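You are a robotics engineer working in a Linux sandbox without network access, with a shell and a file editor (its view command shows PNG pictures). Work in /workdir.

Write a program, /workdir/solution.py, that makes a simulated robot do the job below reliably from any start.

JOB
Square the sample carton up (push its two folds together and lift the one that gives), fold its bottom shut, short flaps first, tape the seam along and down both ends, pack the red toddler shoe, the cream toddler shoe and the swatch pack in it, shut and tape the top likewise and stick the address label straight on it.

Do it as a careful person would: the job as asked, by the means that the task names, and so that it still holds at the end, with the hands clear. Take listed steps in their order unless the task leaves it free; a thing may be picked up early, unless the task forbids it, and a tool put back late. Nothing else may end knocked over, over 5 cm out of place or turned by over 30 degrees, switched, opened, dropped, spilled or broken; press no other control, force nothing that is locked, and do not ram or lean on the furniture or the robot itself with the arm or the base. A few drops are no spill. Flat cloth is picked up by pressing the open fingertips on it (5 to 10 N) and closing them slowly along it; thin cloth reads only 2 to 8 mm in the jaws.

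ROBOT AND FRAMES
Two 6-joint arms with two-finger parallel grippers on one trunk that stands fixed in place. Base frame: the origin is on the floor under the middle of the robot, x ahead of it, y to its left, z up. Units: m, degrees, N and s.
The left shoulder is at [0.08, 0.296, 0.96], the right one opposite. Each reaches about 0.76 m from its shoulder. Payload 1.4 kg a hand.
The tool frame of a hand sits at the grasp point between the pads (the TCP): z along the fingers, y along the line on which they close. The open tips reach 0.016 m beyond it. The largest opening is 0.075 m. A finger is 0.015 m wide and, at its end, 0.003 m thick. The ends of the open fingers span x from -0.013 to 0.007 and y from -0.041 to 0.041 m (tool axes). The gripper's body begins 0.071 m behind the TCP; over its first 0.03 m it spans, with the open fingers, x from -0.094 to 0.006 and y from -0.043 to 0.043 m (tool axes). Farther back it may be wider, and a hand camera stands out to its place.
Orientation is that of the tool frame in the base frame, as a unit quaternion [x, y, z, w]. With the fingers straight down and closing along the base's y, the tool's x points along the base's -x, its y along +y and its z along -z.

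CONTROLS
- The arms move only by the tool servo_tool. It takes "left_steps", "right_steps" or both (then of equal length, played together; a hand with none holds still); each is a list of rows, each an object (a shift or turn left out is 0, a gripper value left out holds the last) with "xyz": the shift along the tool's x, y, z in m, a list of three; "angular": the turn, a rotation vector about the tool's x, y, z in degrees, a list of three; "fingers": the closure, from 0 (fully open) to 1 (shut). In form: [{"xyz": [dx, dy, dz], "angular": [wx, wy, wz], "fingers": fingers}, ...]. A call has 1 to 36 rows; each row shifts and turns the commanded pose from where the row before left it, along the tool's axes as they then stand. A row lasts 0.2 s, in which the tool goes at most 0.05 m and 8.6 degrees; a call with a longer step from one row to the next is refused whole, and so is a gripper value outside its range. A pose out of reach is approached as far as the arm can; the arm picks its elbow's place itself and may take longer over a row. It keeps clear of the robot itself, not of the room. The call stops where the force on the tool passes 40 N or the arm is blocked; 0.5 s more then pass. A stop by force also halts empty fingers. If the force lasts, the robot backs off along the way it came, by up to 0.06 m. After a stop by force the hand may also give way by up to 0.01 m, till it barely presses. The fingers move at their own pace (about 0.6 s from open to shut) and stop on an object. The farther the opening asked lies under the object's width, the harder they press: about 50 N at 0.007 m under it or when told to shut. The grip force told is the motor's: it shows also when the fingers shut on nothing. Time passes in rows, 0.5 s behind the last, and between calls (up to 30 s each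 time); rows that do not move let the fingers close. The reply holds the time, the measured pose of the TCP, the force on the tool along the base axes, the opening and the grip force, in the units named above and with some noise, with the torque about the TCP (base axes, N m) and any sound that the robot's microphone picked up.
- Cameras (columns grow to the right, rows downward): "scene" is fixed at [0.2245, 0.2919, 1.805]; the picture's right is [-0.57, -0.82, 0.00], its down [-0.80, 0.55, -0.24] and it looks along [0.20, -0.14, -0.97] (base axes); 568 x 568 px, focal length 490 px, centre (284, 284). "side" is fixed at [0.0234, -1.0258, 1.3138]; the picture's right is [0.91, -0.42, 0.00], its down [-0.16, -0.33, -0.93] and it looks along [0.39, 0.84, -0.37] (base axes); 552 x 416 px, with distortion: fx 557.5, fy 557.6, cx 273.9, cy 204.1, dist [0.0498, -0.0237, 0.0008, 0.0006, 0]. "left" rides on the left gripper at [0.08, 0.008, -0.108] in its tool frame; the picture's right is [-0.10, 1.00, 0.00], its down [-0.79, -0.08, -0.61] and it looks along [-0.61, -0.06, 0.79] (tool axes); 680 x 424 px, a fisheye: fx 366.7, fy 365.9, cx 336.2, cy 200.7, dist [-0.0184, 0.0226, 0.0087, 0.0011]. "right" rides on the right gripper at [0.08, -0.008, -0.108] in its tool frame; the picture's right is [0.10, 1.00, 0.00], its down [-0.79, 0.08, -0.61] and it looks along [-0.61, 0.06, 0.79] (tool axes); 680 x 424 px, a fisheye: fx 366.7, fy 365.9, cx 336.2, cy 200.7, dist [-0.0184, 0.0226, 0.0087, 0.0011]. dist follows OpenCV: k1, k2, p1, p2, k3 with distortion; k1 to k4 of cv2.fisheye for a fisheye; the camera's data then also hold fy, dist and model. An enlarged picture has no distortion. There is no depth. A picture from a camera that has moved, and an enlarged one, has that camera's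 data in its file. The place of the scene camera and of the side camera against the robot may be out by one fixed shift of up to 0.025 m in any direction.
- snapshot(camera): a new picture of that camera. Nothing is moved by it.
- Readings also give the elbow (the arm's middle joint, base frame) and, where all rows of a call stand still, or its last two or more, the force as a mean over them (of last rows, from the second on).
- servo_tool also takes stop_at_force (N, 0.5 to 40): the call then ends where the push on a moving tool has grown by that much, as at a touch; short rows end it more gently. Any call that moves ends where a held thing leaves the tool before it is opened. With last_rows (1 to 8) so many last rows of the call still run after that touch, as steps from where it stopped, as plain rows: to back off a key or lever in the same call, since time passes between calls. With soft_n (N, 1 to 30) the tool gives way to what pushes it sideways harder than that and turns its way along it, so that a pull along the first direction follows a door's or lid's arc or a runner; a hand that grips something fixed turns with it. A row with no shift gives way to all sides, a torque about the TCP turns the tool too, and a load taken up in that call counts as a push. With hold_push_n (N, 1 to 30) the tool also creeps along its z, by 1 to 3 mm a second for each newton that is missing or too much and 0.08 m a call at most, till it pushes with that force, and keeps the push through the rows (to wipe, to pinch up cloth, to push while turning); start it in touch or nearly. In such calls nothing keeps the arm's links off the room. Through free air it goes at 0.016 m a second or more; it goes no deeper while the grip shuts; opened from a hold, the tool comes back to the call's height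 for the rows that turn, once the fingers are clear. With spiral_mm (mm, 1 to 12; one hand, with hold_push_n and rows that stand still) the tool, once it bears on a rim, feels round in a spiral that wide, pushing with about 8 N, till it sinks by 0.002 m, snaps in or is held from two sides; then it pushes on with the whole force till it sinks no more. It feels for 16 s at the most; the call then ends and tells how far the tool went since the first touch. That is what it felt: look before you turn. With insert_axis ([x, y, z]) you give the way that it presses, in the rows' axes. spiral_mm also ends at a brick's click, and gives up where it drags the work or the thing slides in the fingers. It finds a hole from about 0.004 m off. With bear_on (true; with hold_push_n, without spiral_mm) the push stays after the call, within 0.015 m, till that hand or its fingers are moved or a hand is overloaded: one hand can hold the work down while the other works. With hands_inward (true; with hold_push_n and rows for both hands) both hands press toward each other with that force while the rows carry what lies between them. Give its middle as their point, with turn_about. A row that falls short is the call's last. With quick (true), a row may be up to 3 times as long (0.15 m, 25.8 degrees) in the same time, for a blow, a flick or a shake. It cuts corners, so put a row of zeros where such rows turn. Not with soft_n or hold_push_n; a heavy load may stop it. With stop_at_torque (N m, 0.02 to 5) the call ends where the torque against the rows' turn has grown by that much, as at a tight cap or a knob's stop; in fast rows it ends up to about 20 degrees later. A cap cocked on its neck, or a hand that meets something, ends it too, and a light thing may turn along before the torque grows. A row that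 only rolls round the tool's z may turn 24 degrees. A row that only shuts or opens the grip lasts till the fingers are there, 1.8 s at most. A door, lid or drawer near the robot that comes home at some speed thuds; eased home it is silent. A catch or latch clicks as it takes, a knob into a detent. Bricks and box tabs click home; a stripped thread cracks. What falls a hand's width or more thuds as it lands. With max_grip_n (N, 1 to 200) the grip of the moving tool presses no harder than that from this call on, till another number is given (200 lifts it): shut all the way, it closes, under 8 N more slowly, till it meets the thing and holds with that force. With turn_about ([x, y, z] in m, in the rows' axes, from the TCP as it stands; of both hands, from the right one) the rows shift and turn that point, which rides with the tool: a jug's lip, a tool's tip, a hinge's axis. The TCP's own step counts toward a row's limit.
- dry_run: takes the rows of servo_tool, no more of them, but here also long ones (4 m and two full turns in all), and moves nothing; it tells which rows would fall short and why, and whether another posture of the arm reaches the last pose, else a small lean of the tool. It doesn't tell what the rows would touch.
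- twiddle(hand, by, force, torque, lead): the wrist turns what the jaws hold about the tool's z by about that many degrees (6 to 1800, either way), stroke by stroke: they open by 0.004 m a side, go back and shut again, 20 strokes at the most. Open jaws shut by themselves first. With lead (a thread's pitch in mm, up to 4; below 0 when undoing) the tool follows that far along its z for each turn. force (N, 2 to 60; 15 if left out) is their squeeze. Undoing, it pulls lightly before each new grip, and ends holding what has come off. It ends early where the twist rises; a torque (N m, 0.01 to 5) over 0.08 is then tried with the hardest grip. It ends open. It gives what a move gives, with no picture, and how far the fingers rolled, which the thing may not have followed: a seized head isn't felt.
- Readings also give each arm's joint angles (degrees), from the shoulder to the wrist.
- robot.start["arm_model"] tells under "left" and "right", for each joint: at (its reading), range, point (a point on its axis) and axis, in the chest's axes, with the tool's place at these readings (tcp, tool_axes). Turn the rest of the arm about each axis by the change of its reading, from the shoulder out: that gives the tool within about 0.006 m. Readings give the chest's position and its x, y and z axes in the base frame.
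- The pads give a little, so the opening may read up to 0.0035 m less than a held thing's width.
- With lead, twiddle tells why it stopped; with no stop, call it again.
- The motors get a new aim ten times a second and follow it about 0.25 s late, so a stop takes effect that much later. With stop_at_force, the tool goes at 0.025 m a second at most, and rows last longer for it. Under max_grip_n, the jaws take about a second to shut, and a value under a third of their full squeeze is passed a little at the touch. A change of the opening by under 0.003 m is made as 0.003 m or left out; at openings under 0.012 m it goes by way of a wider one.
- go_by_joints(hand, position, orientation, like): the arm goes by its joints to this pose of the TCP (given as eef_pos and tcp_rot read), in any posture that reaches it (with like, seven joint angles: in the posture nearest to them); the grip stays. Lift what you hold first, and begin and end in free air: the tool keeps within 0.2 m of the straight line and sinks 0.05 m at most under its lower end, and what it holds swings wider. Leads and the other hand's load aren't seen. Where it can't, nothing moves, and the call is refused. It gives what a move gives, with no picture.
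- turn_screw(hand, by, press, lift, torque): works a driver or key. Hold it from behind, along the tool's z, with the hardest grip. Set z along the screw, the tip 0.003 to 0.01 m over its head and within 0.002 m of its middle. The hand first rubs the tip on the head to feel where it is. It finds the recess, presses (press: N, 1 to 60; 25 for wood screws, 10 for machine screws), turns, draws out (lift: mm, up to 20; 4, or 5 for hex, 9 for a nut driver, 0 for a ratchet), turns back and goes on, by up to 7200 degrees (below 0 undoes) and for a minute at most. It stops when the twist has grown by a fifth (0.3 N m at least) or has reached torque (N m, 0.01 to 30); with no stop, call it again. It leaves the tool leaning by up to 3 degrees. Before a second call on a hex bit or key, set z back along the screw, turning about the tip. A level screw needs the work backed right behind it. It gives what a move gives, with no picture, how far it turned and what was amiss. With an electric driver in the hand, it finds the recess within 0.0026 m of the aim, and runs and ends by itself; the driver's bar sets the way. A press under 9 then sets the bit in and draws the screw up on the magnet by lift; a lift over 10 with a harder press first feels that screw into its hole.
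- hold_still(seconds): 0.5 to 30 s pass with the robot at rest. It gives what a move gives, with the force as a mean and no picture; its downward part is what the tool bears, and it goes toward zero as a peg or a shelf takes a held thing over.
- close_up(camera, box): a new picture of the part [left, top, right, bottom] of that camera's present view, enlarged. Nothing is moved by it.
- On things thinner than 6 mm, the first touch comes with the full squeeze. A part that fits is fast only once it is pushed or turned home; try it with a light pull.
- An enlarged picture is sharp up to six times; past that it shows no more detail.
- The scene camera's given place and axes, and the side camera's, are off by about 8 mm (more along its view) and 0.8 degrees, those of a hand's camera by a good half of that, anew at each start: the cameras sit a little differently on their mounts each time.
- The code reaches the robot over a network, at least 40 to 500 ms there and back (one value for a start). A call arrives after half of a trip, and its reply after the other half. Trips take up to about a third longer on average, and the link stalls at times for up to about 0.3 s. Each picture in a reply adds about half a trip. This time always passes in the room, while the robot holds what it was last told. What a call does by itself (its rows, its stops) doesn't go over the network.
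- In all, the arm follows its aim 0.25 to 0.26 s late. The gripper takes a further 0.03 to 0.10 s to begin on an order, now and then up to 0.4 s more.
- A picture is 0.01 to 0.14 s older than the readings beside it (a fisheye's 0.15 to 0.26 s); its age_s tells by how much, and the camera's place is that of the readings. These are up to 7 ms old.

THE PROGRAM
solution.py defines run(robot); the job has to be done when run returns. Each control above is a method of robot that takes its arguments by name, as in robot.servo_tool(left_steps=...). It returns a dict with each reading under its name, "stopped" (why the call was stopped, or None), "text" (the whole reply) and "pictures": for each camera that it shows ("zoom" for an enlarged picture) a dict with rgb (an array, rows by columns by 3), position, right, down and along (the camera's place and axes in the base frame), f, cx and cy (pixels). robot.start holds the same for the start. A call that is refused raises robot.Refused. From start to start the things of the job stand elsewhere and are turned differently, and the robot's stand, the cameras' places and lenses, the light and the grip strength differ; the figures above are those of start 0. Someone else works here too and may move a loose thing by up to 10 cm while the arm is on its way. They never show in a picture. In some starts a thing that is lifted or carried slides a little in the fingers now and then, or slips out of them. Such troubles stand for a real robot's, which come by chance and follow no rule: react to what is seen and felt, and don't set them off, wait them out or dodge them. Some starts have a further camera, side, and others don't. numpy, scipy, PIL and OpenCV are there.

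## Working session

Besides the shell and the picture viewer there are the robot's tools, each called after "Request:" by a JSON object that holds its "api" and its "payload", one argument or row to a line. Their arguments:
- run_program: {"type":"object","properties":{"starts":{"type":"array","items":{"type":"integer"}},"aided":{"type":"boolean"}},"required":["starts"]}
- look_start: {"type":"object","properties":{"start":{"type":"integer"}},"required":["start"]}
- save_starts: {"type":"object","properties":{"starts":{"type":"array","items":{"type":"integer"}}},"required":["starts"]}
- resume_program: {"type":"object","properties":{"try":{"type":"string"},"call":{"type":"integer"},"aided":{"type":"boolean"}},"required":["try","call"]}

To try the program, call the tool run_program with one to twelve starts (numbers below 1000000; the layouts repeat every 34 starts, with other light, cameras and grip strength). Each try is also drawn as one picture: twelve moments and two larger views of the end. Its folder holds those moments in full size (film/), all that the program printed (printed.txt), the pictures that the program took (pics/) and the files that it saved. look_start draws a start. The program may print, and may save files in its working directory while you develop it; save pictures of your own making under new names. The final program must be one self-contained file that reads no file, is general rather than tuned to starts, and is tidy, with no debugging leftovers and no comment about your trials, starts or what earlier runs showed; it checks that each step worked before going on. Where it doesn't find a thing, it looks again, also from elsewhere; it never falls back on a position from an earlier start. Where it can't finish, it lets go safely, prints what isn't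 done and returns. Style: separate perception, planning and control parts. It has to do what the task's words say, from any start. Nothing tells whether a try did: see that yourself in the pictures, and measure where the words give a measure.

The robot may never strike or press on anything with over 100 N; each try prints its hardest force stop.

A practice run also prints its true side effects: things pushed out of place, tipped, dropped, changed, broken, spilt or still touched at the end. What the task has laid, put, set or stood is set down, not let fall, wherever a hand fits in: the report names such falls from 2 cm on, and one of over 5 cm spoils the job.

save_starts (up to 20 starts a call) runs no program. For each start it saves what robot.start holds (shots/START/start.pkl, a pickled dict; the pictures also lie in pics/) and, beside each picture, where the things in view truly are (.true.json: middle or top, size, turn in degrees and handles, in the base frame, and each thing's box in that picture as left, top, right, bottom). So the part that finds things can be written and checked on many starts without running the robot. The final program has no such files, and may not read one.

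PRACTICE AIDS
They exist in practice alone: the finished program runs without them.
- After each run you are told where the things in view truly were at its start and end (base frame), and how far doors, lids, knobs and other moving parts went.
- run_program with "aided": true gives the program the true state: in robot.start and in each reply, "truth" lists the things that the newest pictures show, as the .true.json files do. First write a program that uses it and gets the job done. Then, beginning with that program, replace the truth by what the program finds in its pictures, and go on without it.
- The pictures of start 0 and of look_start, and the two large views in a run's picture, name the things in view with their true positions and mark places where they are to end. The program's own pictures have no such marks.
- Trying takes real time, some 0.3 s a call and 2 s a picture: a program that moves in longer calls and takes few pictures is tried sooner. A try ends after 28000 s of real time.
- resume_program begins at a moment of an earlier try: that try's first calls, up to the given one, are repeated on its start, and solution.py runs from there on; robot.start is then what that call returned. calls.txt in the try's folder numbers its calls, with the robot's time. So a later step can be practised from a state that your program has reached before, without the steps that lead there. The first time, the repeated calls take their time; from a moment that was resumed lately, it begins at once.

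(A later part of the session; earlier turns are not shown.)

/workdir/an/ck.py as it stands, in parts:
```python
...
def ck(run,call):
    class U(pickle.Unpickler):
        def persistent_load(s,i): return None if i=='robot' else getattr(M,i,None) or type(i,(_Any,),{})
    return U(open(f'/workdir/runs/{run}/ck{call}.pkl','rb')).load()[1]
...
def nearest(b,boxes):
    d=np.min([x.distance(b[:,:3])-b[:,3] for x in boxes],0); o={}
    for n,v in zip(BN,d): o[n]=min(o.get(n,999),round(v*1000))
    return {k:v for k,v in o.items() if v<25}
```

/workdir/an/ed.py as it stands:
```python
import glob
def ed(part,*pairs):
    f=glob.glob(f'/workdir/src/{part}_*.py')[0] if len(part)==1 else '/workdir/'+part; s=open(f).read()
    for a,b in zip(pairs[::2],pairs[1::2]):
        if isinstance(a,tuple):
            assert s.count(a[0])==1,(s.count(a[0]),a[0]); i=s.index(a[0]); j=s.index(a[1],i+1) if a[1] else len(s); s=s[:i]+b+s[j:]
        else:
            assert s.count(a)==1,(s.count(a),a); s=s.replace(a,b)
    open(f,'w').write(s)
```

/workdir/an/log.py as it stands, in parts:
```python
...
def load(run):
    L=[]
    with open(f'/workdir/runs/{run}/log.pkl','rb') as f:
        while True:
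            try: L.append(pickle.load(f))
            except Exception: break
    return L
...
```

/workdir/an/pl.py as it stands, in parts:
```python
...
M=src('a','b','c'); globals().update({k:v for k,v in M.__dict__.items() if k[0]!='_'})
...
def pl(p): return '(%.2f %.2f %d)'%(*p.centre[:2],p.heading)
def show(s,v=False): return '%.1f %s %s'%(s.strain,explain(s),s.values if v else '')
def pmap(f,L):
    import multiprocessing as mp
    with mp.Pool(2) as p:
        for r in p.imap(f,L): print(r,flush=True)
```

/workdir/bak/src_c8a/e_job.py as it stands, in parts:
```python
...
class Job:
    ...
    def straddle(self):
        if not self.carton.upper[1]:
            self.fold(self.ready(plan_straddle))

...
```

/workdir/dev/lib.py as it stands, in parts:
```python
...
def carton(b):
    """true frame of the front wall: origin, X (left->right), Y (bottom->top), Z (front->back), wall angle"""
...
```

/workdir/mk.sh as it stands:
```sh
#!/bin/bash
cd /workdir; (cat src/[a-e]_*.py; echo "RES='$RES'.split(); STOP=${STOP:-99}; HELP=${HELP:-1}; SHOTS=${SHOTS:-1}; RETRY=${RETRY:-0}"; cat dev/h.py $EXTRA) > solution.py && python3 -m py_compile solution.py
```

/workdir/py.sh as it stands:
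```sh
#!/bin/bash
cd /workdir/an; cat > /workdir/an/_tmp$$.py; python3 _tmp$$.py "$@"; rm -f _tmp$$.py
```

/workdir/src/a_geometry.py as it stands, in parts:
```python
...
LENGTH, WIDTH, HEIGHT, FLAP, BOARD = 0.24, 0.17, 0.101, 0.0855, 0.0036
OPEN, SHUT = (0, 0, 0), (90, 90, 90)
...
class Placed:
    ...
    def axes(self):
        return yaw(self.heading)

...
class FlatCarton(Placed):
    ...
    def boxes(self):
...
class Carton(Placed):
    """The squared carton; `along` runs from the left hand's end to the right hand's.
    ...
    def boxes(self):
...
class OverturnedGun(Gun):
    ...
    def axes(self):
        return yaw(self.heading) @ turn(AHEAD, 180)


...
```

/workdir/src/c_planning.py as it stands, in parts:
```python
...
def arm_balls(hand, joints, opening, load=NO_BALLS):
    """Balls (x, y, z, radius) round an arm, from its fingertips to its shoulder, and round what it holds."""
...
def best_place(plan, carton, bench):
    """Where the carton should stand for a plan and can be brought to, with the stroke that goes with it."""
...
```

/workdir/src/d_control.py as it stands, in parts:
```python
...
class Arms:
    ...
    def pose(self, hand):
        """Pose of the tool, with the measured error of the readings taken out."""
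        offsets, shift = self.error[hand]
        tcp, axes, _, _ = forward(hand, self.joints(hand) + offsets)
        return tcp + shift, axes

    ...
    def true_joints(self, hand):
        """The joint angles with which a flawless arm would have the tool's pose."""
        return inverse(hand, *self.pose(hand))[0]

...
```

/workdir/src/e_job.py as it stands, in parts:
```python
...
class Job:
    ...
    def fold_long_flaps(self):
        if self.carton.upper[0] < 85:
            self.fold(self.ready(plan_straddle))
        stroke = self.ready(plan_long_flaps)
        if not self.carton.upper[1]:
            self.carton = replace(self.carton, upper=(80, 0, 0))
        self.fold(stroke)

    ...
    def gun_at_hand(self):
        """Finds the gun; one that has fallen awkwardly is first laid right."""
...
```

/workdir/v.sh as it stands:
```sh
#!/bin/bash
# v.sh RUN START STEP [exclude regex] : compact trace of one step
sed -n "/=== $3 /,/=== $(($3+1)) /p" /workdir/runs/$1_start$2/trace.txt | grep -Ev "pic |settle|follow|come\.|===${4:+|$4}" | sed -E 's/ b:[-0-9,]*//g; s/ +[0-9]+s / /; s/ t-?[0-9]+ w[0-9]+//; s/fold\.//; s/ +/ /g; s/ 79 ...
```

```bash
cd /workdir && cat src/d_control.py && cat dev/h.py
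```

```text
# ======================================================================================================
# CONTROL
# ======================================================================================================

JOINT_FRICTION = np.array([0.33, 0.9, 0.85, 0.85, 0.8, 0.85])
JOINT_STIFFNESS = np.radians([80, 80, 80, 10, 10, 10.0])
ROWS_PER_CALL, ROW_SHIFT, ROW_TURN = 36, 0.049, 8.5
SLIGHT_LACK = 0.022


class Blocked(Trouble):
    """A move ended before its last row."""


class Arms:
    """Drives the soft arms: each command leads its aim by what joint friction, pushes and loads take away."""

    def __init__(self, robot):
        self.robot = robot
        self.reading = robot.start
        self.heard = ''
        self.error = {hand: (np.zeros(6), ZERO) for hand in SIDE}
        self.command, self.doubt, self.sense, self.aim = {}, {}, {}, {}
        for hand in SIDE:
            self.aim[hand] = Aim(ZERO, EYE, self.opening(hand))
            self._restart(hand)

    def read_pose(self, hand):
        return np.array(self.reading[hand + '_eef_pos']), Rotation.from_quat(self.reading[hand + '_tcp_rot']).as_matrix()

    def pose(self, hand):
        """Pose of the tool, with the measured error of the readings taken out."""
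        offsets, shift = self.error[hand]
        tcp, axes, _, _ = forward(hand, self.joints(hand) + offsets)
        return tcp + shift, axes

    def point(self, hand):
        """Where the aimed point of the tool has got to."""
        tcp, axes = self.pose(hand)
        return tcp + axes @ self.aim[hand].at

    def lag(self, hand):
        return self.aim[hand].point - self.point(hand)

    def joints(self, hand):
        return np.delete(self.reading[hand + '_joint angles'], 2)

    def true_joints(self, hand):
        """The joint angles with which a flawless arm would have the tool's pose."""
        return inverse(hand, *self.pose(hand))[0]

    def correct(self, error):
        """Takes up each arm's measured joint offsets and shift."""
        self.error = error
        for hand in SIDE:
            tcp, axes = self.pose(hand)
            self.aim[hand] = Aim(tcp, axes, self.aim[hand].opening, at=ZERO)

    def opening(self, hand):
        return self.reading[hand + '_grip_width']

    def wait(self, seconds):
        self.reading = self.robot.hold_still(seconds=seconds)

    def grip(self, hand, opening, force=200):
        self.aim[hand] = replace(self.aim[hand], opening=opening)
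        self.reading = self.robot.servo_tool(**{hand + '_steps': [{'fingers': 1 - opening / FULL_OPENING}]}, max_grip_n=force)

    def settle(self, *hands):
        """Takes out what free hands still lack of their aims."""
        for _ in range(2):
            late = [hand for hand in hands if np.linalg.norm(self.lag(hand)) > 0.0025]
            for hand in late:
                self.doubt[hand] += 3
            if late:
                self.move({hand: [self.aim[hand]] for hand in late})

    def where(self, hand):
        """The aim at which the hand would rest where it is."""
        return replace(self.aim[hand], point=self.point(hand), axes=self.pose(hand)[1], push=ZERO)

    def work(self, paths, step=0.012, swing=5):
        """Moves hands that are in touch with something."""
        self.move(paths, step, swing, free=False)

    def move(self, paths, step=0.03, swing=7, free=True):
        """Takes the hands through their lists of aims in step with each other."""
        self.heard = ''
        for _ in range(4):
            paths = self._play(self._sample(paths, step, swing), free)
            if not paths:
                return
        raise Blocked('the fingers keep catching')

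    def _play(self, fine, free):
        """Gives the aims that remain if the robot stops because open fingers have lost touch with the work."""
        leads = {hand: self._lead(hand, aims, free) for hand, aims in fine.items()}
        poses = {hand: list(zip(*forward(hand, lead[0])[:2], [aim.opening for aim in fine[hand]])) for hand, lead in leads.items()}
        goals = [dict(zip(poses, together)) for together in zip(*poses.values())]
        done = 0
        while done <= len(goals):
            rows = list(itertools.islice(self._rows(goals + goals[-1:], done), ROWS_PER_CALL))
            played, lost = self._send([row for _, row in rows])
            done = (math.floor if played == ROWS_PER_CALL else math.ceil)(rows[played - 1][0])
            if lost and not fine.get(lost, [self.aim[lost]])[-1].opening:
                raise Blocked('what the fingers held has left them')
            if lost:
                return {hand: aims[min(done, len(aims)) - 1:] for hand, aims in fine.items()}
        for hand, (commands, expected, sense) in leads.items():
            self.aim[hand], self.sense[hand] = fine[hand][-1], sense
            self.doubt[hand] += 0.25
            if free and np.allclose(self.command[hand][0], poses[hand][-1][0]):
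                trust = self.doubt[hand] / (self.doubt[hand] + 1)
                self.doubt[hand] *= 1 - trust
                self.command[hand] = forward(hand, commands[-1] + trust * np.clip(self.joints(hand) - expected, -2.5, 2.5))[:2]
        return None

    def _rows(self, goals, first):
        """Poses no more than a row apart, each with the number of goals that are reached by then."""
        last = dict(self.command)
        for index in range(first, len(goals)):
            legs = {hand: (*last[hand][:2], *pose) for hand, pose in goals[index].items()}
            count = math.ceil(max(max(np.linalg.norm(p1 - p0) / ROW_SHIFT, angle_between(r0, r1) / ROW_TURN, 1)
                                  for p0, r0, p1, r1, _ in legs.values()))
            for share in np.arange(1, count + 1) / count:
                yield index + share, {hand: (p0 + (p1 - p0) * share, slerp(r0, r1, share), opening)
                                      for hand, (p0, r0, p1, r1, opening) in legs.items()}
            last = goals[index]

    def _send(self, rows):
        """One call. Tells how many rows were played, for a row that falls short is the last, and which hand lost its hold."""
        before, steps = [self.command] + rows, {hand + '_steps': [] for hand in rows[0]}
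        for last, row in zip(before, rows):
            for hand, (tcp, axes, opening) in row.items():
                back = last[hand][1].T
                steps[hand + '_steps'].append({'xyz': (back @ (tcp - last[hand][0])).tolist(), 'angular': rotvec(back @ axes).tolist(),
                                               'fingers': float(np.clip(1 - opening / FULL_OPENING, 0, 1))})
        self.reading = self.robot.servo_tool(**steps)
        text, reason = self.reading['text'], self.reading['stopped']
        self.heard += ' '.join(line for line in text.splitlines() if 'heard' in line)
        if reason:
            for hand in SIDE:
                self._restart(hand)
            lost = re.search(r'row (\d+) \((left|right) hand\): the held thing left', reason)
            if not lost:
                raise Blocked(reason)
            return int(lost[1]), lost[2]
        short = re.findall(r'(left|right) hand out of reach.*?row (\d+).*?short by ([\d.]+) m', text)
        played = min([int(row) for _, row, _ in short] + [len(rows)])
        self.command = {**self.command, **{hand: pose[:2] for hand, pose in rows[played - 1].items()}}
        for hand, _, lack in short:
            (p0, r0), (p1, r1) = before[played - 1][hand][:2], self.command[hand]
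            back = min((float(lack) + 1e-4) / (np.linalg.norm(p1 - p0) + 1e-4), 1)
            self.command[hand], self.doubt[hand] = (p1 + (p0 - p1) * back, slerp(r1, r0, back)), 9.0
        if any(float(lack) > SLIGHT_LACK for _, _, lack in short):
            self.aim = {hand: self.where(hand) for hand in SIDE}
            raise Blocked('the aim is out of reach')
        return played, None

    def _restart(self, hand):
        """Takes up the place where the hand stands as its command."""
        self.command[hand], self.doubt[hand], self.sense[hand] = self.read_pose(hand), 9.0, np.zeros(6)
        self.aim[hand] = self.where(hand)

    def _sample(self, paths, step, swing):
        fine = {hand: [self.aim[hand]] for hand in paths}
        for index in range(max(len(path) for path in paths.values())):
            legs = {hand: (fine[hand][-1], path[min(index, len(path) - 1)]) for hand, path in paths.items()}
            count = max(max(np.linalg.norm(goal.tcp - start.tcp) / step, angle_between(start.axes, goal.axes) / swing,
                            np.linalg.norm(goal.push - start.push) / 4, abs(goal.weight - start.weight) / 0.5, 1)
                        for start, goal in legs.values())
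            count = math.ceil(count - 1e-3)
            for hand, (start, goal) in legs.items():
                fine[hand] += [start.toward(goal, (row + 1) / count) for row in range(count)]
        return fine

    def _lead(self, hand, aims, free):
        """Joint commands for the aims, where the joints should then end, and which way each last turned."""
        offsets, shift = self.error[hand]
        wanted = inverse(hand, np.array([aim.tcp - shift for aim in aims]), np.array([aim.axes for aim in aims]))[0] - offsets
        wanted = wanted.clip(JOINT_LOW + 1, JOINT_HIGH - 1)
        expected, sense, commands = self.joints(hand) if free else wanted[0], self.sense[hand], []
        for index, aim in enumerate(aims):
            change = wanted[max(index, 1)] - expected
            moving = np.abs(change) > (0.12 if free else 0.03)
            sense = np.where(moving, np.sign(change), sense)
            if index:
                expected = np.where(moving, wanted[index], expected)
            lift = UP * aim.weight
            wrench = np.r_[aim.push + lift, np.cross(aim.axes @ aim.at, aim.push) + np.cross(aim.axes @ aim.weight_at, lift)]
            give = jacobian(hand, wanted[index]).T @ wrench / JOINT_STIFFNESS if wrench.any() else 0
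            commands.append(np.clip(expected + JOINT_FRICTION * sense + give, JOINT_LOW + 0.3, JOINT_HIGH - 0.3))
        return np.array(commands), expected, sense

# ---------------- dev harness ----------------
import sys as _sys, pickle as _pk, time as _time, traceback as _tb, os as _os
np.set_printoptions(precision=3, suppress=True, linewidth=200)
_logf = None
_print = print
def _p(*a):
    _print(*a, file=_logf, flush=True)
def _print2(*a):
    _p('!!', *a); _print(*a)
class _Rec:
    def __init__(s, robot, calls):
        s._r = robot; s.Refused = robot.Refused; s._f = open('log.pkl', 'wb'); s.calls = calls; s.start = robot.start; s.T = {}; s.fresh = set(); s.npic = 0; s.time = 0
        s._note(robot.start); _pk.dump(('start', {'call': calls}, s._code(robot.start)), s._f)
    def _note(s, r):
        s.time = r.get('time', s.time); s.fresh = set()
        for t in r.get('truth') or []:
            n = t['name']
            if n == 'toddler shoe': n = 'red shoe' if t['size'][2] < 0.0445 else 'cream shoe'
            n = n.replace('sample carton ', ''); s.T[n] = t; s.fresh.add(n)
    @staticmethod
    def _code(r): return {**r, 'pictures': {k: {**p, 'rgb': cv2.imencode('.png', np.asarray(p['rgb'], np.uint8))[1]} for k, p in r.get('pictures', {}).items()}}
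    def __getattr__(s, name):
        def call(**kw):
            r = getattr(s._r, name)(**kw); s.calls += 1; s._note(r); _pk.dump((name, kw, s._code(r)), s._f); s._f.flush()
            if r.get('pictures'): _p('   pic', s.calls, name, kw['camera'])
            return r
        return call
def _true_carton(T, fresh):
    th = [abs(o - T[k]['now']) for k, o in (('right wall', 0), ('left wall', 0), ('back wall', 180)) if k in fresh]
    def fit(t):
        c, s = cos_sin(t); u = np.array([c, 0, s]); n = np.array([-s, 0, c]); A = []; B = []
        mid = {'front': np.zeros(3), 'left': np.array([-.12, 0, .0018]) + .085 * u + .0018 * n, 'right': np.array([.12, 0, .0018]) + .085 * u - .0018 * n, 'back': .17 * u + [0, 0, .0036]}
        for k, m in mid.items():
            if k + ' wall' in fresh: A.append(m); B.append(T[k + ' wall']['centre'])
            for e, sg in (('bottom', -1), ('top', 1)):
                if f'{k} {e} flap' in fresh: A.append(m + LEFTWARD * sg * (.0505 if k in ('front', 'back') else .0468)); B.append(T[f'{k} {e} flap']['pivot'])
        if len(A) < 3 or np.linalg.svd(np.array(A) - np.mean(A, 0))[1][1] < .02: return None
        A = np.array(A); B = np.array(B); R, e = Rotation.align_vectors(B - B.mean(0), A - A.mean(0)); R = R.as_matrix()
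        return e, B.mean(0) + R @ (.085 * u + [0, 0, .0018] - A.mean(0)), R, t
    return fit(th[0] if th else 90)
def _mm(v): return '[' + ' '.join('%d' % round(x * 1000) for x in v) + ']'
def _state(r):
    c = _true_carton(r.T, r.fresh); g = lambda k: '%d' % r.T[k]['now'] if k in r.fresh else '-'
    return ('c%s h%d t%d w%d ' % (_mm(c[1]), heading_of(c[2][:, 0]), math.degrees(math.asin(np.clip(c[2][2, 1], -1, 1))), c[3]) if c else '') + ' '.join(e[0] + ':' + ','.join(g(f'{k} {e} flap') for k in ('left', 'right', 'front', 'back')) for e in ('bottom', 'top'))
_TRUE = {'gun': ('red tape gun', Gun, 0, 360), 'label': ('address label', Label, -90, 360), 'red shoe': ('red shoe', Shoe, 0, 180), 'cream shoe': ('cream shoe', Shoe, 0, 180), 'swatch pack': ('swatch pack', Swatch, 0, 180)}
def _held(r, job):
    k = job.held and _TRUE[job.held.name][0]
    if k not in r.fresh: return ''
    tcp, R = job.arms.pose(job.held.hand); t = r.T[k]
    return 'H%s' % _mm((t['centre'] - tcp) @ R) + (' y%d t%d' % (t['yaw'], t['tilt']) if job.held.name != 'gun' else '')
def _hook(r, job):
    G = globals(); move = Arms.move
    def move2(self, paths, *a, **k):
        f = _sys._getframe(1); tag = []
        while f and len(tag) < 3:
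            if isinstance(f.f_locals.get('self'), Job) or f.f_code.co_name == 'settle': tag.append(f.f_code.co_name)
            ph = f.f_locals.get('phases') or getattr(f.f_locals.get('stroke'), 'phases', None)
            if isinstance(ph, dict):
                tag += [n.upper() for n, p in ph.items() if p is paths or n == f.f_locals.get('name')]; break
            f = f.f_back
        try: move(self, paths, *a, **k)
        finally:
            _p('%3d %4ds %-24s' % (r.calls, r.time, '.'.join(tag)), ' '.join('%s%s%s' % (h[0], _mm(self.lag(h)), 'f%d' % np.linalg.norm(self.aim[h].push) if self.aim[h].push.any() else '') for h in paths), _state(r), _held(r, job), ' '.join(w for w in self.heard.replace(',', ' ').split() if w.isalpha()))
    Arms.move = move2
    grip = Arms.grip
    def grip2(self, hand, opening, *a):
        if SHOTS and not opening: r.snapshot(camera=hand)
        if SHOTS and opening and job.held: r.snapshot(camera=hand)
        grip(self, hand, opening, *a); tcp, R = self.pose(hand)
        n = min((n for n in r.T if n in [v[0] for v in _TRUE.values()]), key=lambda n: np.linalg.norm(tcp - r.T[n]['centre']), default=None)
        _p('%3d grip %s %.3f -> %.4f' % (r.calls, hand, opening, self.opening(hand)), n and (n, n in r.fresh, 'in tool', _mm((r.T[n]['centre'] - tcp) @ R), 'at', _mm(r.T[n]['centre']), r.T[n]['yaw'], r.T[n]['tilt']))
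    Arms.grip = grip2
    def diff(tag, f, t, per):
        bad = f is None or t is not None and (np.linalg.norm((f.centre - t.centre)[:2]) > .014 or abs(wrap(f.heading - t.heading, per)) > 8)
        _p('   SEE', tag, 'NONE' if f is None else '%s %.1f' % (_mm(f.centre[:2]), f.heading), 'err %s %.1f' % (_mm((f.centre - t.centre)[:2]), wrap(f.heading - t.heading, per)) if f and t else '', 'shear %.0f' % f.shear if getattr(f, 'shear', 0) else '', 'BAD' * bool(bad and f))
        return bad
    li = Look.__init__; seef = open('see.pkl', 'wb')
    def li2(self, view, white, balls=()): li(self, view, white, balls); self.args = white, balls, r.calls
    Look.__init__ = li2
    def rec(name, look, args, f, t):
        d = lambda o: o and (type(o).__name__, vars(o))
        _pk.dump((name, look.view.origin, look.view.axes, *look.args, [d(a) for a in args], d(f), d(t)), seef); seef.flush()
    def finder(name, fn):
        def find(look):
            f = fn(look); k, C, o, per = _TRUE[name]; t = C(np.array(r.T[k]['centre']), r.T[k]['yaw'] + o) if k in r.T else None
            rec(name, look, (), f, t)
            if t and not f and not (look.view.shows(look.view.project(t.centre)) and look.at(look.hidden, [t.centre])[0] < .5): return f
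            return t if diff(name, f, t, per) and HELP and t else f
        return find
    for n in FINDERS: FINDERS[n] = finder(n, FINDERS[n])
    fc = G['find_carton']
    def fc2(look, e, *a, **k):
        t0 = _time.process_time(); f = fc(look, e, *a, **k); c = _true_carton(r.T, r.fresh)
        a = (e, *a); e = f or e; t = c and replace(e, centre=c[1], heading=e.heading + wrap(heading_of(c[2][:, 0]) - e.heading, 180))
        rec('carton', look, a, f, t); free = look.hidden[look.view.silhouette(e.boxes())].mean() < .05
        return t if diff('carton %.1fs' % (_time.process_time() - t0), f, t, 180) and HELP and t and (f or free) else f
    G['find_carton'] = fc2
    fl = G['find_label_over_carton']; ib = G['is_background']
    def fl2(look, e):
        f = fl(look, e); k = r.T['address label']; t = Label(np.array(k['centre']), k['yaw'] - 90); rec('label over', look, (e,), f, t)
        diff('label over %s z%d t%d' % (_mm((t.centre - job.carton.centre) @ job.carton.axes)[:-4], (t.centre - e.centre)[2] * 1000, k['tilt'] - e.slope), f, t, 180); return f
    G['find_label_over_carton'] = fl2
    def ib2(views):
        a, b = (cv2.getRectSubPix(v.rgb, (15, 9), v.project(p).tolist()).mean((0, 1)) + 4 for v, p in views); _p('   BG', views[0][0].project(views[0][1]).round(), (b / a).round(2)); return ib(views)
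    G['is_background'] = ib2
    take = Job.lift
    def take2(self, *a):
        take(self, *a)
        if SHOTS: r.snapshot(camera=self.held.hand)
    Job.lift = take2
    ready = Job.ready
    def ready2(self, plan):
        s = ready(self, plan); _p('   PLAN strain %.2f' % s.strain); return s
    Job.ready = ready2
    fr = G['find_route']
    def fr2(*a):
        t0 = _time.process_time(); w = fr(*a)
        if w[1] > .002: _p('   ROUTE', a[0], 'fails by %.3f %.1fs' % (w[1], _time.process_time() - t0))
        return w
    G['find_route'] = fr2
    solve = Calibration.solve
    def solve2(self):
        a = solve(self); c = _true_carton(r.T, r.fresh); _p('   CAL %.2f' % a, _mm(self.scene_error[0]), {h: (o.round(1), _mm(s)) for h, (o, s) in self.arm_error.items()}, c and _mm((self.flat.centre - c[1])[:2])); return a
    Calibration.solve = solve2
_CLASSES = {c.__name__: c for c in (Arms, Eyes, Bench, Aim, View, Carton, FlatCarton, Gun, OverturnedGun, Shoe, Swatch, Label, Hold, Placed, Box, Job, Look, Held)}
def _blank_job():
    G = globals(); A, E = Arms, Eyes; G['Arms'] = G['Eyes'] = lambda r: None
    j = Job(None); G['Arms'], G['Eyes'] = A, E; return j
def run(robot):
    global _logf
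    _logf = open('trace.txt', 'w'); r = _Rec(robot, int(RES[1]) if RES else 0); first = 0
    class P(_pk.Pickler):
        def persistent_id(s, o): return 'robot' if o is r else o.__name__ if isinstance(o, type) and _CLASSES.get(o.__name__) is o else None
    class U(_pk.Unpickler):
        def persistent_load(s, i): return r if i == 'robot' else _CLASSES[i]
    if RES: first, job, r.T = U(open(f'/workdir/runs/{RES[0]}/ck{RES[1]}.pkl', 'rb')).load()
    else: job = Job(r)
    for k in ('carton', 'station'):
        c = getattr(job, k)
        if isinstance(c, Carton) and len(c.upper) == 2: setattr(job, k, replace(c, upper=c.upper + c.upper[1:], lower=c.lower + c.lower[1:]))
    for k, v in vars(Job(r) if not RES else _blank_job()).items(): vars(job).setdefault(k, v)
    globals()['TRIES'] = TRIES if RETRY else 1; globals()['print'] = _print2; _hook(r, job); t0 = _time.time()
    for i, (name, step) in list(enumerate(job.steps()))[first:STOP]:
        job.arms.reading = {k: v for k, v in job.arms.reading.items() if k != 'pictures'}; job.eyes.scene.rgb = job.eyes.scene.rgb[..., :0]
        P(open(f'ck{r.calls}.pkl', 'wb')).dump((i, job, r.T)); _p(f'=== {i} {name} (call {r.calls}, real {_time.time() - t0:.0f}s)')
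        try: step()
        except Exception as e:
            _p(_tb.format_exc()[-900:] if not isinstance(e, Trouble) else 'TROUBLE %s' % e); print('FAILED', i, name, repr(e)[:200]); r.snapshot(camera='scene'); return
    print('done', r.time)
```

```bash
cd /workdir && cat an/ck.py && W=150 ./v.sh 055 93 8 | tail -30
```

```text
from pl import *
import pickle
class _Any:
    def __init__(s,*a,**k): pass
def ck(run,call):
    class U(pickle.Unpickler):
        def persistent_load(s,i): return None if i=='robot' else getattr(M,i,None) or type(i,(_Any,),{})
    return U(open(f'/workdir/runs/{run}/ck{call}.pkl','rb')).load()[1]
BN=['tip']*2+['fing']*8+['palm']*6+['wr1','wr2','stalk','cam']+['motor','fend','f8','f6','f4','bulge','elb','u1','u2','u3','u4']
def nearest(b,boxes):
    d=np.min([x.distance(b[:,:3])-b[:,3] for x in boxes],0); o={}
    for n,v in zip(BN,d): o[n]=min(o.get(n,999),round(v*1000))
    return {k:v for k,v in o.items() if v<25}
 SEE swatch pack [568 242] 144.0 err [2 3] 0.0 
236 handle.SQUEEZE l[-1 4 -4]f7 r[1 -2 1]f7 c[384 -155] h85 t:0,0,1,0 
237 handle.WORK l[-6 6 -3]f7 r[0 -1 -1]f7 c[339 -95] h88 
238 handle.EASE l[1 0 4] r[0 2 1] 
239 handle.GO l[-1 1 2] r[-1 1 1] 
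 SEE carton 0.2s [342 -95] -91.9 err [3 0] -0.1 
 PLAN strain 1.08
246 grasp.GRASP l[-2 -3 -2] t:-,0,-,0 
249 grip left 0.000 -> 0.0452 ('swatch pack', True, 'in tool', '[13 -5 -1]', 'at', '[562 235 753]', -36.0, 0)
251 lift.pack.LIFT l[2 0 11] H[11 -9 2] y-37 t0 
255 pack l[-1 -3 0] t:0,0,1,0 H[17 -5 4] y-93 t12 
256 pack l[2 -1 -1] H[18 -5 4] y-92 t9 
257 pack l[-1 -2 8] c[332 -102] h91 t:-2,0,1,0 H[18 -5 4] y-93 t8 
258 pack l[2 3 0] c[335 -119] h89 t:-1,-,1,0 H[18 -4 4] y-92 t9 
259 pack l[-2 0 -5] c[337 -134] h88 H[19 -4 3] y-92 t9 
260 pack l[-4 4 -2] c[337 -140] h87 H[20 -4 3] y-93 t10 
261 pack.SET l[-1 3 -1] c[337 -141] h87 H[20 -4 2] y-93 t8 
262 grip left 0.059 -> 0.0592 ('swatch pack', True, 'in tool', '[19 -5 1]', 'at', '[336 -176 762]', -94.0, 8)
263 pack.GO l[3 -1 4] c[335 -141] h86 t:-1,0,1,0 
 SEE carton 0.1s [339 -141] -92.1 err [4 0] 0.9 
```

```bash
cd /workdir && ls runs/055_start93/ | head -30 && grep "===" runs/055_start93/trace.txt && cat an/pl.py | head -60
```

```text
calls.txt
ck0.pkl
ck105.pkl
ck112.pkl
ck212.pkl
ck221.pkl
ck230.pkl
ck264.pkl
ck288.pkl
ck321.pkl
ck33.pkl
ck347.pkl
ck354.pkl
ck369.pkl
ck69.pkl
ck82.pkl
film
film.png
log.pkl
pics
printed.txt
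see.pkl
solution.py
trace.txt
=== 0 find the things (call 0, real 0s)
=== 1 square the carton up (call 33, real 67s)
=== 2 stand it bottom up (call 69, real 170s)
=== 3 fold the short bottom flaps (call 82, real 199s)
=== 4 fold the long bottom flaps (call 105, real 291s)
=== 5 tape the bottom (call 112, real 337s)
=== 6 lay the carton down (call 212, real 765s)
=== 7 stand it on its bottom (call 221, real 792s)
=== 8 pack the swatch pack (call 230, real 822s)
=== 9 turn the free end to the right (call 264, real 923s)
=== 10 pack the red shoe (call 288, real 996s)
=== 11 pack the cream shoe (call 321, real 1082s)
=== 12 fold the short top flaps (call 347, real 1144s)
=== 13 fold the long top flaps (call 354, real 1167s)
=== 14 tape the top (call 369, real 1227s)
import os; os.environ['OMP_NUM_THREADS']=os.environ['OPENBLAS_NUM_THREADS']='1'
from log import *
import json,time
M=src('a','b','c'); globals().update({k:v for k,v in M.__dict__.items() if k[0]!='_'})
LAY=json.load(open('/workdir/an/layouts.json'))
def layout(s):
    d=LAY[str(s)]; P=lambda C,k,o=0:C(np.array(d[k][0]),d[k][1]+o)
    return P(FlatCarton,'flat'),Bench(tuple(d['edge']),{'gun':P(Gun,'red tape gun'),'label':P(Label,'address label',-90),'red shoe':P(Shoe,'red shoe'),'cream shoe':P(Shoe,'cream shoe'),'swatch pack':P(Swatch,'swatch pack')})
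_tune=M.tune
def tune2(build,place,bench,movable=False,but=(),**r):
    last={}
    def b2(p,**v): last.update(v); return build(p,**v)
    s=_tune(b2,place,bench,movable,but,**r); s.values={k:round(float(v),3 if abs(v)<1.01 else 0) for k,v in last.items()}; s.values.update(getattr(build,'keywords',{})); s.bench=bench; s.but=but; return s
M.tune=tune2
_rep=M.replace
def rep2(o,**k):
    n=_rep(o,**k)
    if hasattr(o,'values'): n.values,n.bench,n.but=o.values,o.bench,o.but
    return n
M.replace=rep2
def explain(s,lim=.6):
    names=[n for n,p in s.phases.items() for i in range(max(len(x) for x in p.values()))]; out=[]; arms=[]
    def add(tag,v):
        if v.max()>lim: out.append('%s@%s %.1f'%(tag,names[v.argmax()],v.max()))
    for h,t in s.tracks().items():
        q,sl=inverse(h,np.array([a.tcp for a in t]),np.array([a.axes for a in t])); b=arm_balls(h,q,[a.opening for a in t]); i=sl.argmin()
        m=np.minimum(q[i]-JOINT_LOW,JOINT_HIGH-q[i]); add(h[0]+':'+('q%d=%d'%(m.argmin()+1,q[i][m.argmin()]) if m.min()<=sl[i]+1e-6 else 'reach'),1-sl/JOINT_MARGIN)
        for n,th in s.bench.things.items():
            if n not in s.but: add(h[0]+':'+n,1-gap_to_boxes(b,th.boxes())/CLEARANCE)
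        add(h[0]+':back',1-gap_to_boxes(b,s.bench.boxes()[:1])/CLEARANCE); add(h[0]+':work',1-(gap_to_boxes(b[:,s.bare:],s.work)+s.snug)/CLEARANCE); add(h[0]+':rt',1-gap_to_robot_and_table(b)/CLEARANCE)
        arms.append(arm_balls(h,q,[a.opening for a in t],s.load if h=='left' else NO_BALLS))
    if len(arms)==2: add('arms',1-(gap_between(*arms)-.004)/CLEARANCE)
    out+=['gap%d %.1f'%(i,1-g/CLEARANCE) for i,g in enumerate(s.gaps) if 1-g/CLEARANCE>lim]
    return ' '.join(out)
def pl(p): return '(%.2f %.2f %d)'%(*p.centre[:2],p.heading)
def show(s,v=False): return '%.1f %s %s'%(s.strain,explain(s),s.values if v else '')
def pmap(f,L):
    import multiprocessing as mp
    with mp.Pool(2) as p:
        for r in p.imap(f,L): print(r,flush=True)
```

```bash
cd /workdir && cat an/log.py && ./py.sh <<'E'
from ck import *
for run,c0,calls in (('055_start93',230,range(254,262)),):
    J=ck(run,c0); L=load(run)
    for c in calls:
        n,kw,r=L[c]
        if 'left_joint angles' not in r: continue
        J.arms.reading=r
        tcp,R=J.arms.pose('left'); q=J.arms.true_joints('left')
        b=arm_balls('left',q,r['left_grip_width'])
        T={t['name']:t for t in r.get('truth',[])}
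        k=Carton(np.array([.339,-.095,.74]),-92,OPEN,SHUT)
        print(c,((tcp-k.centre)@k.axes*1000).round(), (k.axes.T@R).round(2)[:,[0,2]].T.tolist(), nearest(b,k.boxes()), q.round())
E
```

```text
import pickle,cv2,numpy as np,sys
np.set_printoptions(precision=4,suppress=True,linewidth=170)
def load(run):
    L=[]
    with open(f'/workdir/runs/{run}/log.pkl','rb') as f:
        while True:
            try: L.append(pickle.load(f))
            except Exception: break
    return L
def pic(e):
    p=dict(list(e[2]['pictures'].values())[0]); p['rgb']=cv2.imdecode(p['rgb'],1); return p
def names(tr):
    T={}
    for t in tr or []:
        n=t['name']
        if n=='toddler shoe': n='red shoe' if t['size'][2]<0.0445 else 'cream shoe'
        T[n.replace('sample carton ','')]=t
    return T
def sheet(ims,cols,size,out='/workdir/pics/a.png'):
    ims=[cv2.resize(np.ascontiguousarray(i),size,interpolation=cv2.INTER_AREA) for i in ims]; ims+=[ims[0]*0]*(-len(ims)%cols)
    cv2.imwrite(out,np.vstack([np.hstack(ims[i:i+cols]) for i in range(0,len(ims),cols)])[...,::-1])
def src(*parts):
    import glob,types
    m=types.ModuleType('sol'); sys.modules['sol']=m
    for p in parts:
        f=glob.glob(f'/workdir/src/{p}_*.py')[0]; exec(compile(open(f).read(),f,'exec'),m.__dict__)
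    return m
def _hook(t,v,tb):
    import traceback; fs=traceback.extract_tb(tb); print('ERR',t.__name__,v,*['%s:%d'%(f.name,f.lineno) for f in fs[:1]+fs[-3:]],fs[-1].line[:150])
sys.excepthook=_hook
ERR AttributeError 'Arms' object has no attribute 'pose' <module>:8 <module>:8 tcp,R=J.arms.pose('left'); q=J.arms.true_joints('left')
```

```bash
cd /workdir && sed -i "s/M=src('a','b','c');/M=src('a','b','c','d','e');/" an/pl.py && ./py.sh <<'E'
from ck import *
for run,c0,calls in (('055_start93',230,range(254,262)),):
    J=ck(run,c0); L=load(run)
    for c in calls:
        n,kw,r=L[c]
        if 'left_joint angles' not in r: continue
        J.arms.reading=r
        tcp,R=J.arms.pose('left'); q=J.arms.true_joints('left')
        b=arm_balls('left',q,r['left_grip_width'])
        k=Carton(np.array([.339,-.095,.74]),-92,OPEN,SHUT)
        print(c,((tcp-k.centre)@k.axes*1000).round(), (k.axes.T@R).round(2)[:,[0,2]].T.tolist(), nearest(b,k.boxes()), q.round(), ((b[19,:3]-k.centre)@k.axes*1000).round())
E
```

```text
254 [ 59.   1. 250.] [[-0.82, 0.01, -0.57], [0.57, -0.01, -0.82]] {} [ 55.  46.  42.  64.  69. -33.] [-88.   3. 300.]
255 [ 57.   4. 186.] [[-0.91, -0.0, -0.42], [0.42, 0.0, -0.91]] {} [ 56.  54.  38.  67.  76. -33.] [-79.   4. 260.]
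256 [ 70.   2. 156.] [[-0.93, -0.01, -0.37], [0.37, 0.0, -0.93]] {'fing': 19} [ 58.  63.  28.  71.  78. -31.] [-62.   0. 237.]
257 [ 69.   3. 118.] [[-0.93, 0.01, -0.36], [0.36, -0.0, -0.93]] {'fing': 2} [ 58.  62.  39.  62.  78. -33.] [-61.   4. 200.]
258 [74.  1. 91.] [[-0.92, -0.01, -0.38], [0.38, -0.01, -0.92]] {'fing': -3, 'palm': 2} [ 58.  61.  47.  54.  77. -32.] [-59.   1. 170.]
259 [91.  5. 66.] [[-0.93, -0.01, -0.37], [0.37, 0.01, -0.93]] {'tip': 18, 'fing': -3, 'palm': -7, 'wr1': 8} [ 59.  69.  36.  56.  79. -31.] [-40.   3. 146.]
260 [99.  7. 41.] [[-0.92, 0.01, -0.39], [0.39, 0.0, -0.92]] {'tip': 10, 'fing': -6, 'palm': -2, 'wr1': -2, 'wr2': 15, 'motor': 7} [ 59.  73.  34.  53.  78. -32.] [-34.   8. 120.]
261 [98.  4. 32.] [[-0.92, 0.01, -0.39], [0.39, -0.0, -0.92]] {'tip': 11, 'fing': -7, 'palm': -2, 'wr1': -2, 'wr2': 11, 'motor': -2} [ 59.  72.  38.  50.  78. -32.] [-34.   6. 111.]
```

```bash
cd /workdir && cat an/q2.py && ./py.sh <<'E'
from ed import ed
ed('a','''    def boxes(self):
        side, tube =''','''    def surround(self):
        """Thick walls round the hollow, which no part of a hand can straddle."""
        hollow = self.hollow()
        return [replace(hollow, centre=hollow.centre + sign * way) for sign in (1, -1) for way in (self.along * LENGTH, self.across * WIDTH)]

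    def boxes(self):
        side, tube =''')
ed('c','carton.boxes(), load=load, result=hold, snug=0.006)','carton.surround(), load=load, result=hold, snug=0.006)',
'inner_tilt=(3, 14, 22)','inner_tilt=(3, 20, 32)')
E
./py.sh <<'E'
from ck import *
def f(a):
    run,c0,name,spot=a
    J=ck(run,c0)
    p=partial(M.plan_pack,name=name,spot=spot)
    s=p(J.carton,J.bench); b=M.best_place(p,J.carton,J.bench)
    return '%s %s %s %s\n    %s %s'%(run,name,pl(J.carton),show(s,1),pl(b.place),show(b,1))
pmap(f,[('055_start93',230,'swatch pack',(.081,0)),('055_start93',288,'red shoe',(.041,.034)),('055_start93',321,'cream shoe',(.041,-.031))])
E
```

```text
from pl import *
def one(n):
    flat,bench=layout(n); out=[]; t0=time.time()
    def move(c,g,f):
        for i in range(5):
            if abs(g.heading-c.heading)<4 and np.linalg.norm((g.centre-c.centre)[:2])<.008: break
            s=f(c,bench,g); c=s.result
            if not s.sound: out.append('  [mv %s]'%show(s))
        if i>1 and i!=3: out.append('x%d'%i)
        return replace(c,heading=wrap(c.heading+80,180)-80) if f is plan_shift else c
    def prep(tag,f,c,*a):
        s=f(c,bench,*a)
        if not s.sound:
            m=best_place(lambda c,b,movable:f(c,b,*a,movable=movable),c,bench)
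            if m.strain<s.strain-.15:
                out.append('%s %.1f>%s'%(tag,s.strain,pl(m.place))); s=f(move(c,m.place,plan_drag if tag=='sq' else plan_shift),bench,*a)
        if not s.sound: out.append('!%s %s'%(tag,show(s)))
        if tag=='lab': out.append('sk %d %d'%(s.values['flip'],s.values['skew']))
        return s
    c=prep('sq',plan_square,flat).result
    st=plan_tape(Carton(np.array([.40,bench.things['gun'].centre[1]-.25,0]),-85,SHUT),bench,True).place
    s=plan_stand(c,bench,st); c=s.result
    if not s.sound: out.append('!stand '+show(s))
    b=plan_bend(c,bench); c=b.result
    if not b.sound: out.append('!bend '+show(b))
    if os.environ.get('ST'): return '%2d %s %s %d %d %d '%(n,pl(c),s.values['hand'][0],s.values['first'],s.values['last'],s.values['lean'])+' | '.join(o for o in out if o[0]=='!')
    c=prep('sh',plan_short_flaps,c,150).result; c=prep('lo',plan_long_flaps,c).result; c=replace(prep('tape0',plan_tape,c).place,upper=SHUT)
    c=move(c,c.moved(0,0,180),plan_shift)
    c=prep('tip1',plan_tip,c,st).result;c=prep('tip2',plan_tip,c,st).result
    for k,sp in (('swatch pack',(.081,0)),('red shoe',(.041,.034)),('cream shoe',(.041,-.031))):
        c=prep(k[:3],plan_pack,c,k,sp).place; del bench.things[k]
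        if k[0]=='s': c=move(c,c.moved(0,0,180),plan_shift)
    c=prep('sh',plan_short_flaps,c,108).result; c=prep('str',plan_straddle,c).result; c=prep('lo',plan_long_flaps,c).result; c=replace(prep('tape1',plan_tape,c).place,upper=SHUT)
    c=move(c,c.moved(0,0,180),plan_shift); prep('lab',plan_label,c,.011)
    return '%2d %2ds '%(n,time.time()-t0)+' | '.join(out)
pmap(one,[int(a) for a in sys.argv[1:]] or range(34))
055_start93 swatch pack (0.39 -0.15 -94) 1.8 l:reach@lower 1.8 l:work@lower 1.3 {'tilt': 6.0, 'inner_tilt': 32.0, 'lean': 2.0, 'grip': 0.018, 'level': 19.0, 'inset': 0.024, 'flip': 180}
    (0.35 -0.11 -90) 0.0  {'tilt': 14.0, 'inner_tilt': 32.0, 'lean': 0.0, 'grip': 0.004, 'level': 2.0, 'inset': 0.019, 'flip': 180}
055_start93 red shoe (0.34 -0.14 -91) 1.2 l:reach@lower 0.7 l:work@lower 1.2 {'tilt': 17.0, 'inner_tilt': 25.0, 'lean': -28.0, 'grip': -0.003, 'level': 8.0, 'inset': 0.007, 'flip': 0}
    (0.39 -0.07 -42) 0.6  {'tilt': 18.0, 'inner_tilt': 19.0, 'lean': -2.0, 'grip': -0.003, 'level': 4.0, 'inset': 0.007, 'flip': 0}
055_start93 cream shoe (0.35 -0.08 -82) 0.2  {'tilt': 15.0, 'inner_tilt': 20.0, 'lean': -13.0, 'grip': -0.01, 'level': 3.0, 'inset': 0.013, 'flip': 180}
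    (0.37 -0.09 -76) 0.2  {'tilt': 10.0, 'inner_tilt': 22.0, 'lean': -2.0, 'grip': -0.015, 'level': 5.0, 'inset': 0.014, 'flip': 180}
```

```bash
cd /workdir && ./py.sh <<'E'
from ed import ed
ed('e','''        arms, gun = self.arms, self.gun_at_hand()
''','''        if self.mishaps and self.carton.upper != SHUT:
            self.fold_long_flaps()
        arms, gun = self.arms, self.gun_at_hand()
''')
E
cd an && time python3 q2.py 2>&1 | cut -c1-330
```

```text
 0 20s tape0 2.3>(0.43 -0.09 -92) | red 1.3>(0.43 -0.00 -62) | sh 0.9>(0.43 -0.00 -80) | tape1 5.3>(0.48 -0.06 -108) | sk 1 14
 1 21s sh 1.1>(0.38 -0.12 -89) | tape0 1.7>(0.40 -0.13 -95) | swa 1.3>(0.33 -0.13 -100) | red 0.9>(0.36 -0.09 -67) | sh 1.7>(0.36 -0.09 -82) | tape1 4.6>(0.40 -0.15 -118) | sk 1 14
 2 23s sq 1.2>(0.47 -0.14 -82) | tape0 2.1>(0.41 -0.12 -94) | swa 2.4>(0.38 -0.08 -90) | !red 0.8 l:work@grasp 0.8  | tape1 3.9>(0.42 -0.14 -116) | sk 1 15
 3 23s sq 25.2>(0.42 -0.15 -114) | sh 0.9>(0.39 -0.11 -87) | tape0 1.8>(0.40 -0.13 -95) | red 1.6>(0.36 -0.09 -60) | sh 2.7>(0.36 -0.07 -77) | tape1 5.8>(0.41 -0.14 -118) | sk 1 10
 4 20s sq 1.2>(0.47 -0.08 -97) | lo 4.0>(0.46 -0.07 -95) | swa 1.0>(0.44 -0.05 -92) | tape1 1.8>(0.48 -0.10 -107) | sk 1 0
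 5 21s tape0 2.1>(0.41 -0.12 -94) | swa 1.2>(0.39 -0.08 -90) | tape1 3.9>(0.43 -0.15 -113) | sk 1 14
 6 23s sq 1.1>(0.33 -0.13 -91) | !stand 0.9 l:rt@come 0.7 gap4 0.9  | tape0 2.1>(0.39 -0.14 -96) | red 1.3>(0.31 -0.10 -80) | str 1.0>(0.33 -0.08 -81) | tape1 6.1>(0.37 -0.15 -123) | sk 1 16
 7 21s sq 1.7>(0.46 -0.06 -85) | tape0 2.0>(0.43 -0.10 -92) | swa 0.8>(0.41 -0.07 -86) | tape1 3.6>(0.46 -0.13 -110) | sk 1 0
 8 28s tape0 2.1>(0.42 -0.11 -93) | red 1.6>(0.35 -0.07 -73) | tape1 4.9>(0.43 -0.13 -115) | lab 1.6>(0.50 -0.08 -88) | !lab 1.3 r:q4=89@lift 1.3 r:rt@lift 0.6  | sk 1 -86
 9 30s sh 0.8>(0.39 -0.11 -86) | tape0 1.8>(0.40 -0.13 -94) | swa 1.3>(0.37 -0.09 -90) | tape1 4.0>(0.45 -0.17 -110) | lab 1.3>(0.53 -0.07 -91) | sk 1 -87
10 25s sq 2.0>(0.34 -0.15 -95) | !sq 1.3 r:label@touch 0.9 gap0 1.3  | sh 1.0>(0.38 -0.12 -90) | tape0 1.6>(0.40 -0.14 -95) | swa 1.0>(0.36 -0.11 -91) | cre 1.5>(0.31 -0.09 -85) | str 1.1>(0.34 -0.09 -85) | tape1 4.9>(0.38 -0.16 -121) | sk 1 25
11 20s sq 1.2>(0.45 -0.12 -60) | tape0 2.1>(0.41 -0.12 -93) | swa 1.0>(0.39 -0.07 -88) | tape1 4.1>(0.43 -0.15 -113) | sk 1 0
12 18s tape0 2.1>(0.41 -0.12 -93) | red 1.3>(0.36 -0.07 -74) | tape1 6.2>(0.40 -0.15 -118) | sk 1 10
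13 21s sq 1.6>(0.36 -0.05 -91) | tape0 2.1>(0.41 -0.12 -93) | swa 0.9>(0.40 -0.07 -89) | red 0.8>(0.37 -0.05 -71) | tape1 6.6>(0.42 -0.14 -116) | sk 1 3
14 22s tape0 2.1>(0.41 -0.12 -93) | swa 1.3>(0.39 -0.07 -90) | red 0.8>(0.44 -0.02 -37) | sh 8.3>(0.43 -0.03 -72) | tape1 4.3>(0.46 -0.08 -110) | x2 | sk 1 10
15 31s sq 1.2>(0.40 -0.12 -66) | !stand 1.0 l:rt@come 1.0 gap4 0.7  | sh 0.8>(0.39 -0.09 -83) | tape0 2.1>(0.41 -0.12 -93) | swa 1.3>(0.36 -0.09 -104) | red 1.1>(0.32 -0.07 -78) | tape1 6.8>(0.37 -0.15 -123) | x2 | !lab 1.4 r:q6=120@reach 1.3 r:rt@reach 1.4  | sk 1 -12
16 21s sq 0.8>(0.44 -0.12 -81) | tape0 2.1>(0.39 -0.14 -96) | red 1.5>(0.38 -0.07 -62) | sh 2.0>(0.38 -0.05 -74) | tape1 5.9>(0.42 -0.12 -116) | sk 1 15
17 20s sq 1.5>(0.45 -0.09 -94) | tape0 2.1>(0.41 -0.11 -93) | swa 1.0>(0.39 -0.07 -89) | tape1 3.9>(0.43 -0.15 -113) | sk 1 3
18 20s tape0 2.1>(0.40 -0.13 -94) | swa 1.0>(0.38 -0.09 -89) | red 0.8>(0.39 -0.07 -76) | tape1 5.0>(0.43 -0.16 -113) | sk 1 9
19 22s sq 1.2>(0.41 -0.07 -101) | tape0 1.9>(0.41 -0.11 -93) | swa 1.0>(0.39 -0.07 -89) | tape1 3.9>(0.43 -0.14 -114) | sk 1 -22
20 40s sh 1.6>(0.41 -0.11 -87) | tape0 1.5>(0.40 -0.12 -94) | swa 2.6>(0.38 -0.09 -96) | !red 0.9 l:work@set 0.9  | str 1.1>(0.39 -0.08 -92) | tape1 3.3>(0.43 -0.13 -113) | lab 3.8>(0.47 -0.10 -65) | sk 1 -58
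21 18s red 1.1>(0.40 -0.03 -66) | tape1 6.0>(0.45 -0.10 -111) | sk 1 2
22 21s sh 0.9>(0.39 -0.11 -87) | tape0 1.8>(0.40 -0.13 -94) | swa 1.3>(0.37 -0.10 -91) | tape1 4.1>(0.41 -0.16 -117) | sk 1 28
23 22s tape0 2.2>(0.41 -0.12 -94) | red 1.6>(0.42 -0.05 -63) | sh 1.7>(0.41 -0.04 -73) | tape1 4.5>(0.45 -0.11 -111) | sk 1 13
24 19s tape0 2.1>(0.42 -0.10 -92) | swa 1.0>(0.41 -0.06 -85) | tape1 4.1>(0.45 -0.11 -111) | sk 1 12
25 24s sq 2.6>(0.44 -0.18 -60) | !stand 0.8 l:rt@come 0.8  | tape0 2.1>(0.39 -0.14 -96) | swa 1.7>(0.36 -0.11 -94) | red 1.6>(0.41 -0.07 -36) | !red 0.8 l:work@lower 0.8  | sh 7.9>(0.41 -0.09 -80) | tape1 4.2>(0.44 -0.15 -112) | sk 1 0
26 24s tape0 2.0>(0.40 -0.13 -95) | red 1.5>(0.31 -0.11 -72) | sh 1.7>(0.31 -0.09 -85) | str 1.4>(0.33 -0.09 -84) | tape1 5.2>(0.38 -0.17 -120) | sk 1 9
27 26s sq 1.3>(0.47 -0.02 -74) | tape0 2.1>(0.42 -0.11 -93) | swa 0.9>(0.40 -0.07 -88) | red 0.8>(0.37 -0.04 -66) | sh 0.9>(0.37 -0.03 -70) | tape1 7.4>(0.45 -0.08 -111) | x2 | sk 1 17
28 30s tape0 2.3>(0.43 -0.09 -91) | x4 | tape1 2.4>(0.48 -0.10 -108) | !lab 1.3 r:rt@reach 1.3  | sk 1 -3
29 23s sq 2.6>(0.41 -0.10 -75) | tape0 2.1>(0.41 -0.12 -94) | red 1.4>(0.33 -0.09 -78) | tape1 7.2>(0.36 -0.18 -73) | sk 1 -22
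30 33s tape0 2.1>(0.42 -0.11 -93) | red 1.6>(0.39 -0.05 -76) | tape1 4.4>(0.44 -0.15 -112) | lab 1.3>(0.48 -0.10 -62) | sk 1 -74
31 21s tape0 2.1>(0.40 -0.13 -94) | swa 1.1>(0.38 -0.08 -90) | tape1 4.0>(0.43 -0.17 -113) | sk 1 0
32 21s tape0 2.1>(0.41 -0.12 -93) | swa 1.0>(0.39 -0.07 -89) | tape1 4.0>(0.43 -0.15 -113) | sk 1 0
33 20s tape0 2.1>(0.39 -0.14 -96) | swa 1.3>(0.38 -0.09 -88) | tape1 4.1>(0.42 -0.16 -115) | sk 1 6
real	6m47.566s
user	13m16.451s
sys	0m4.628s
```

```bash
cd /workdir && HELP=0 SHOTS=0 RETRY=1 ./mk.sh && cd an && time python3 fake.py 0 15 2>&1 | tail -8 | cut -c1-300; cd ..; HELP=0 SHOTS=0 RETRY=1 ./mk.sh; cp -r src bak/src_c11a
```

```text
ERR AttributeError 'NoneType' object has no attribute 'brown' <module>:51 <module>:51 pmap:40 next:873 raise value
real	0m26.987s
user	0m48.521s
sys	0m0.710s
```

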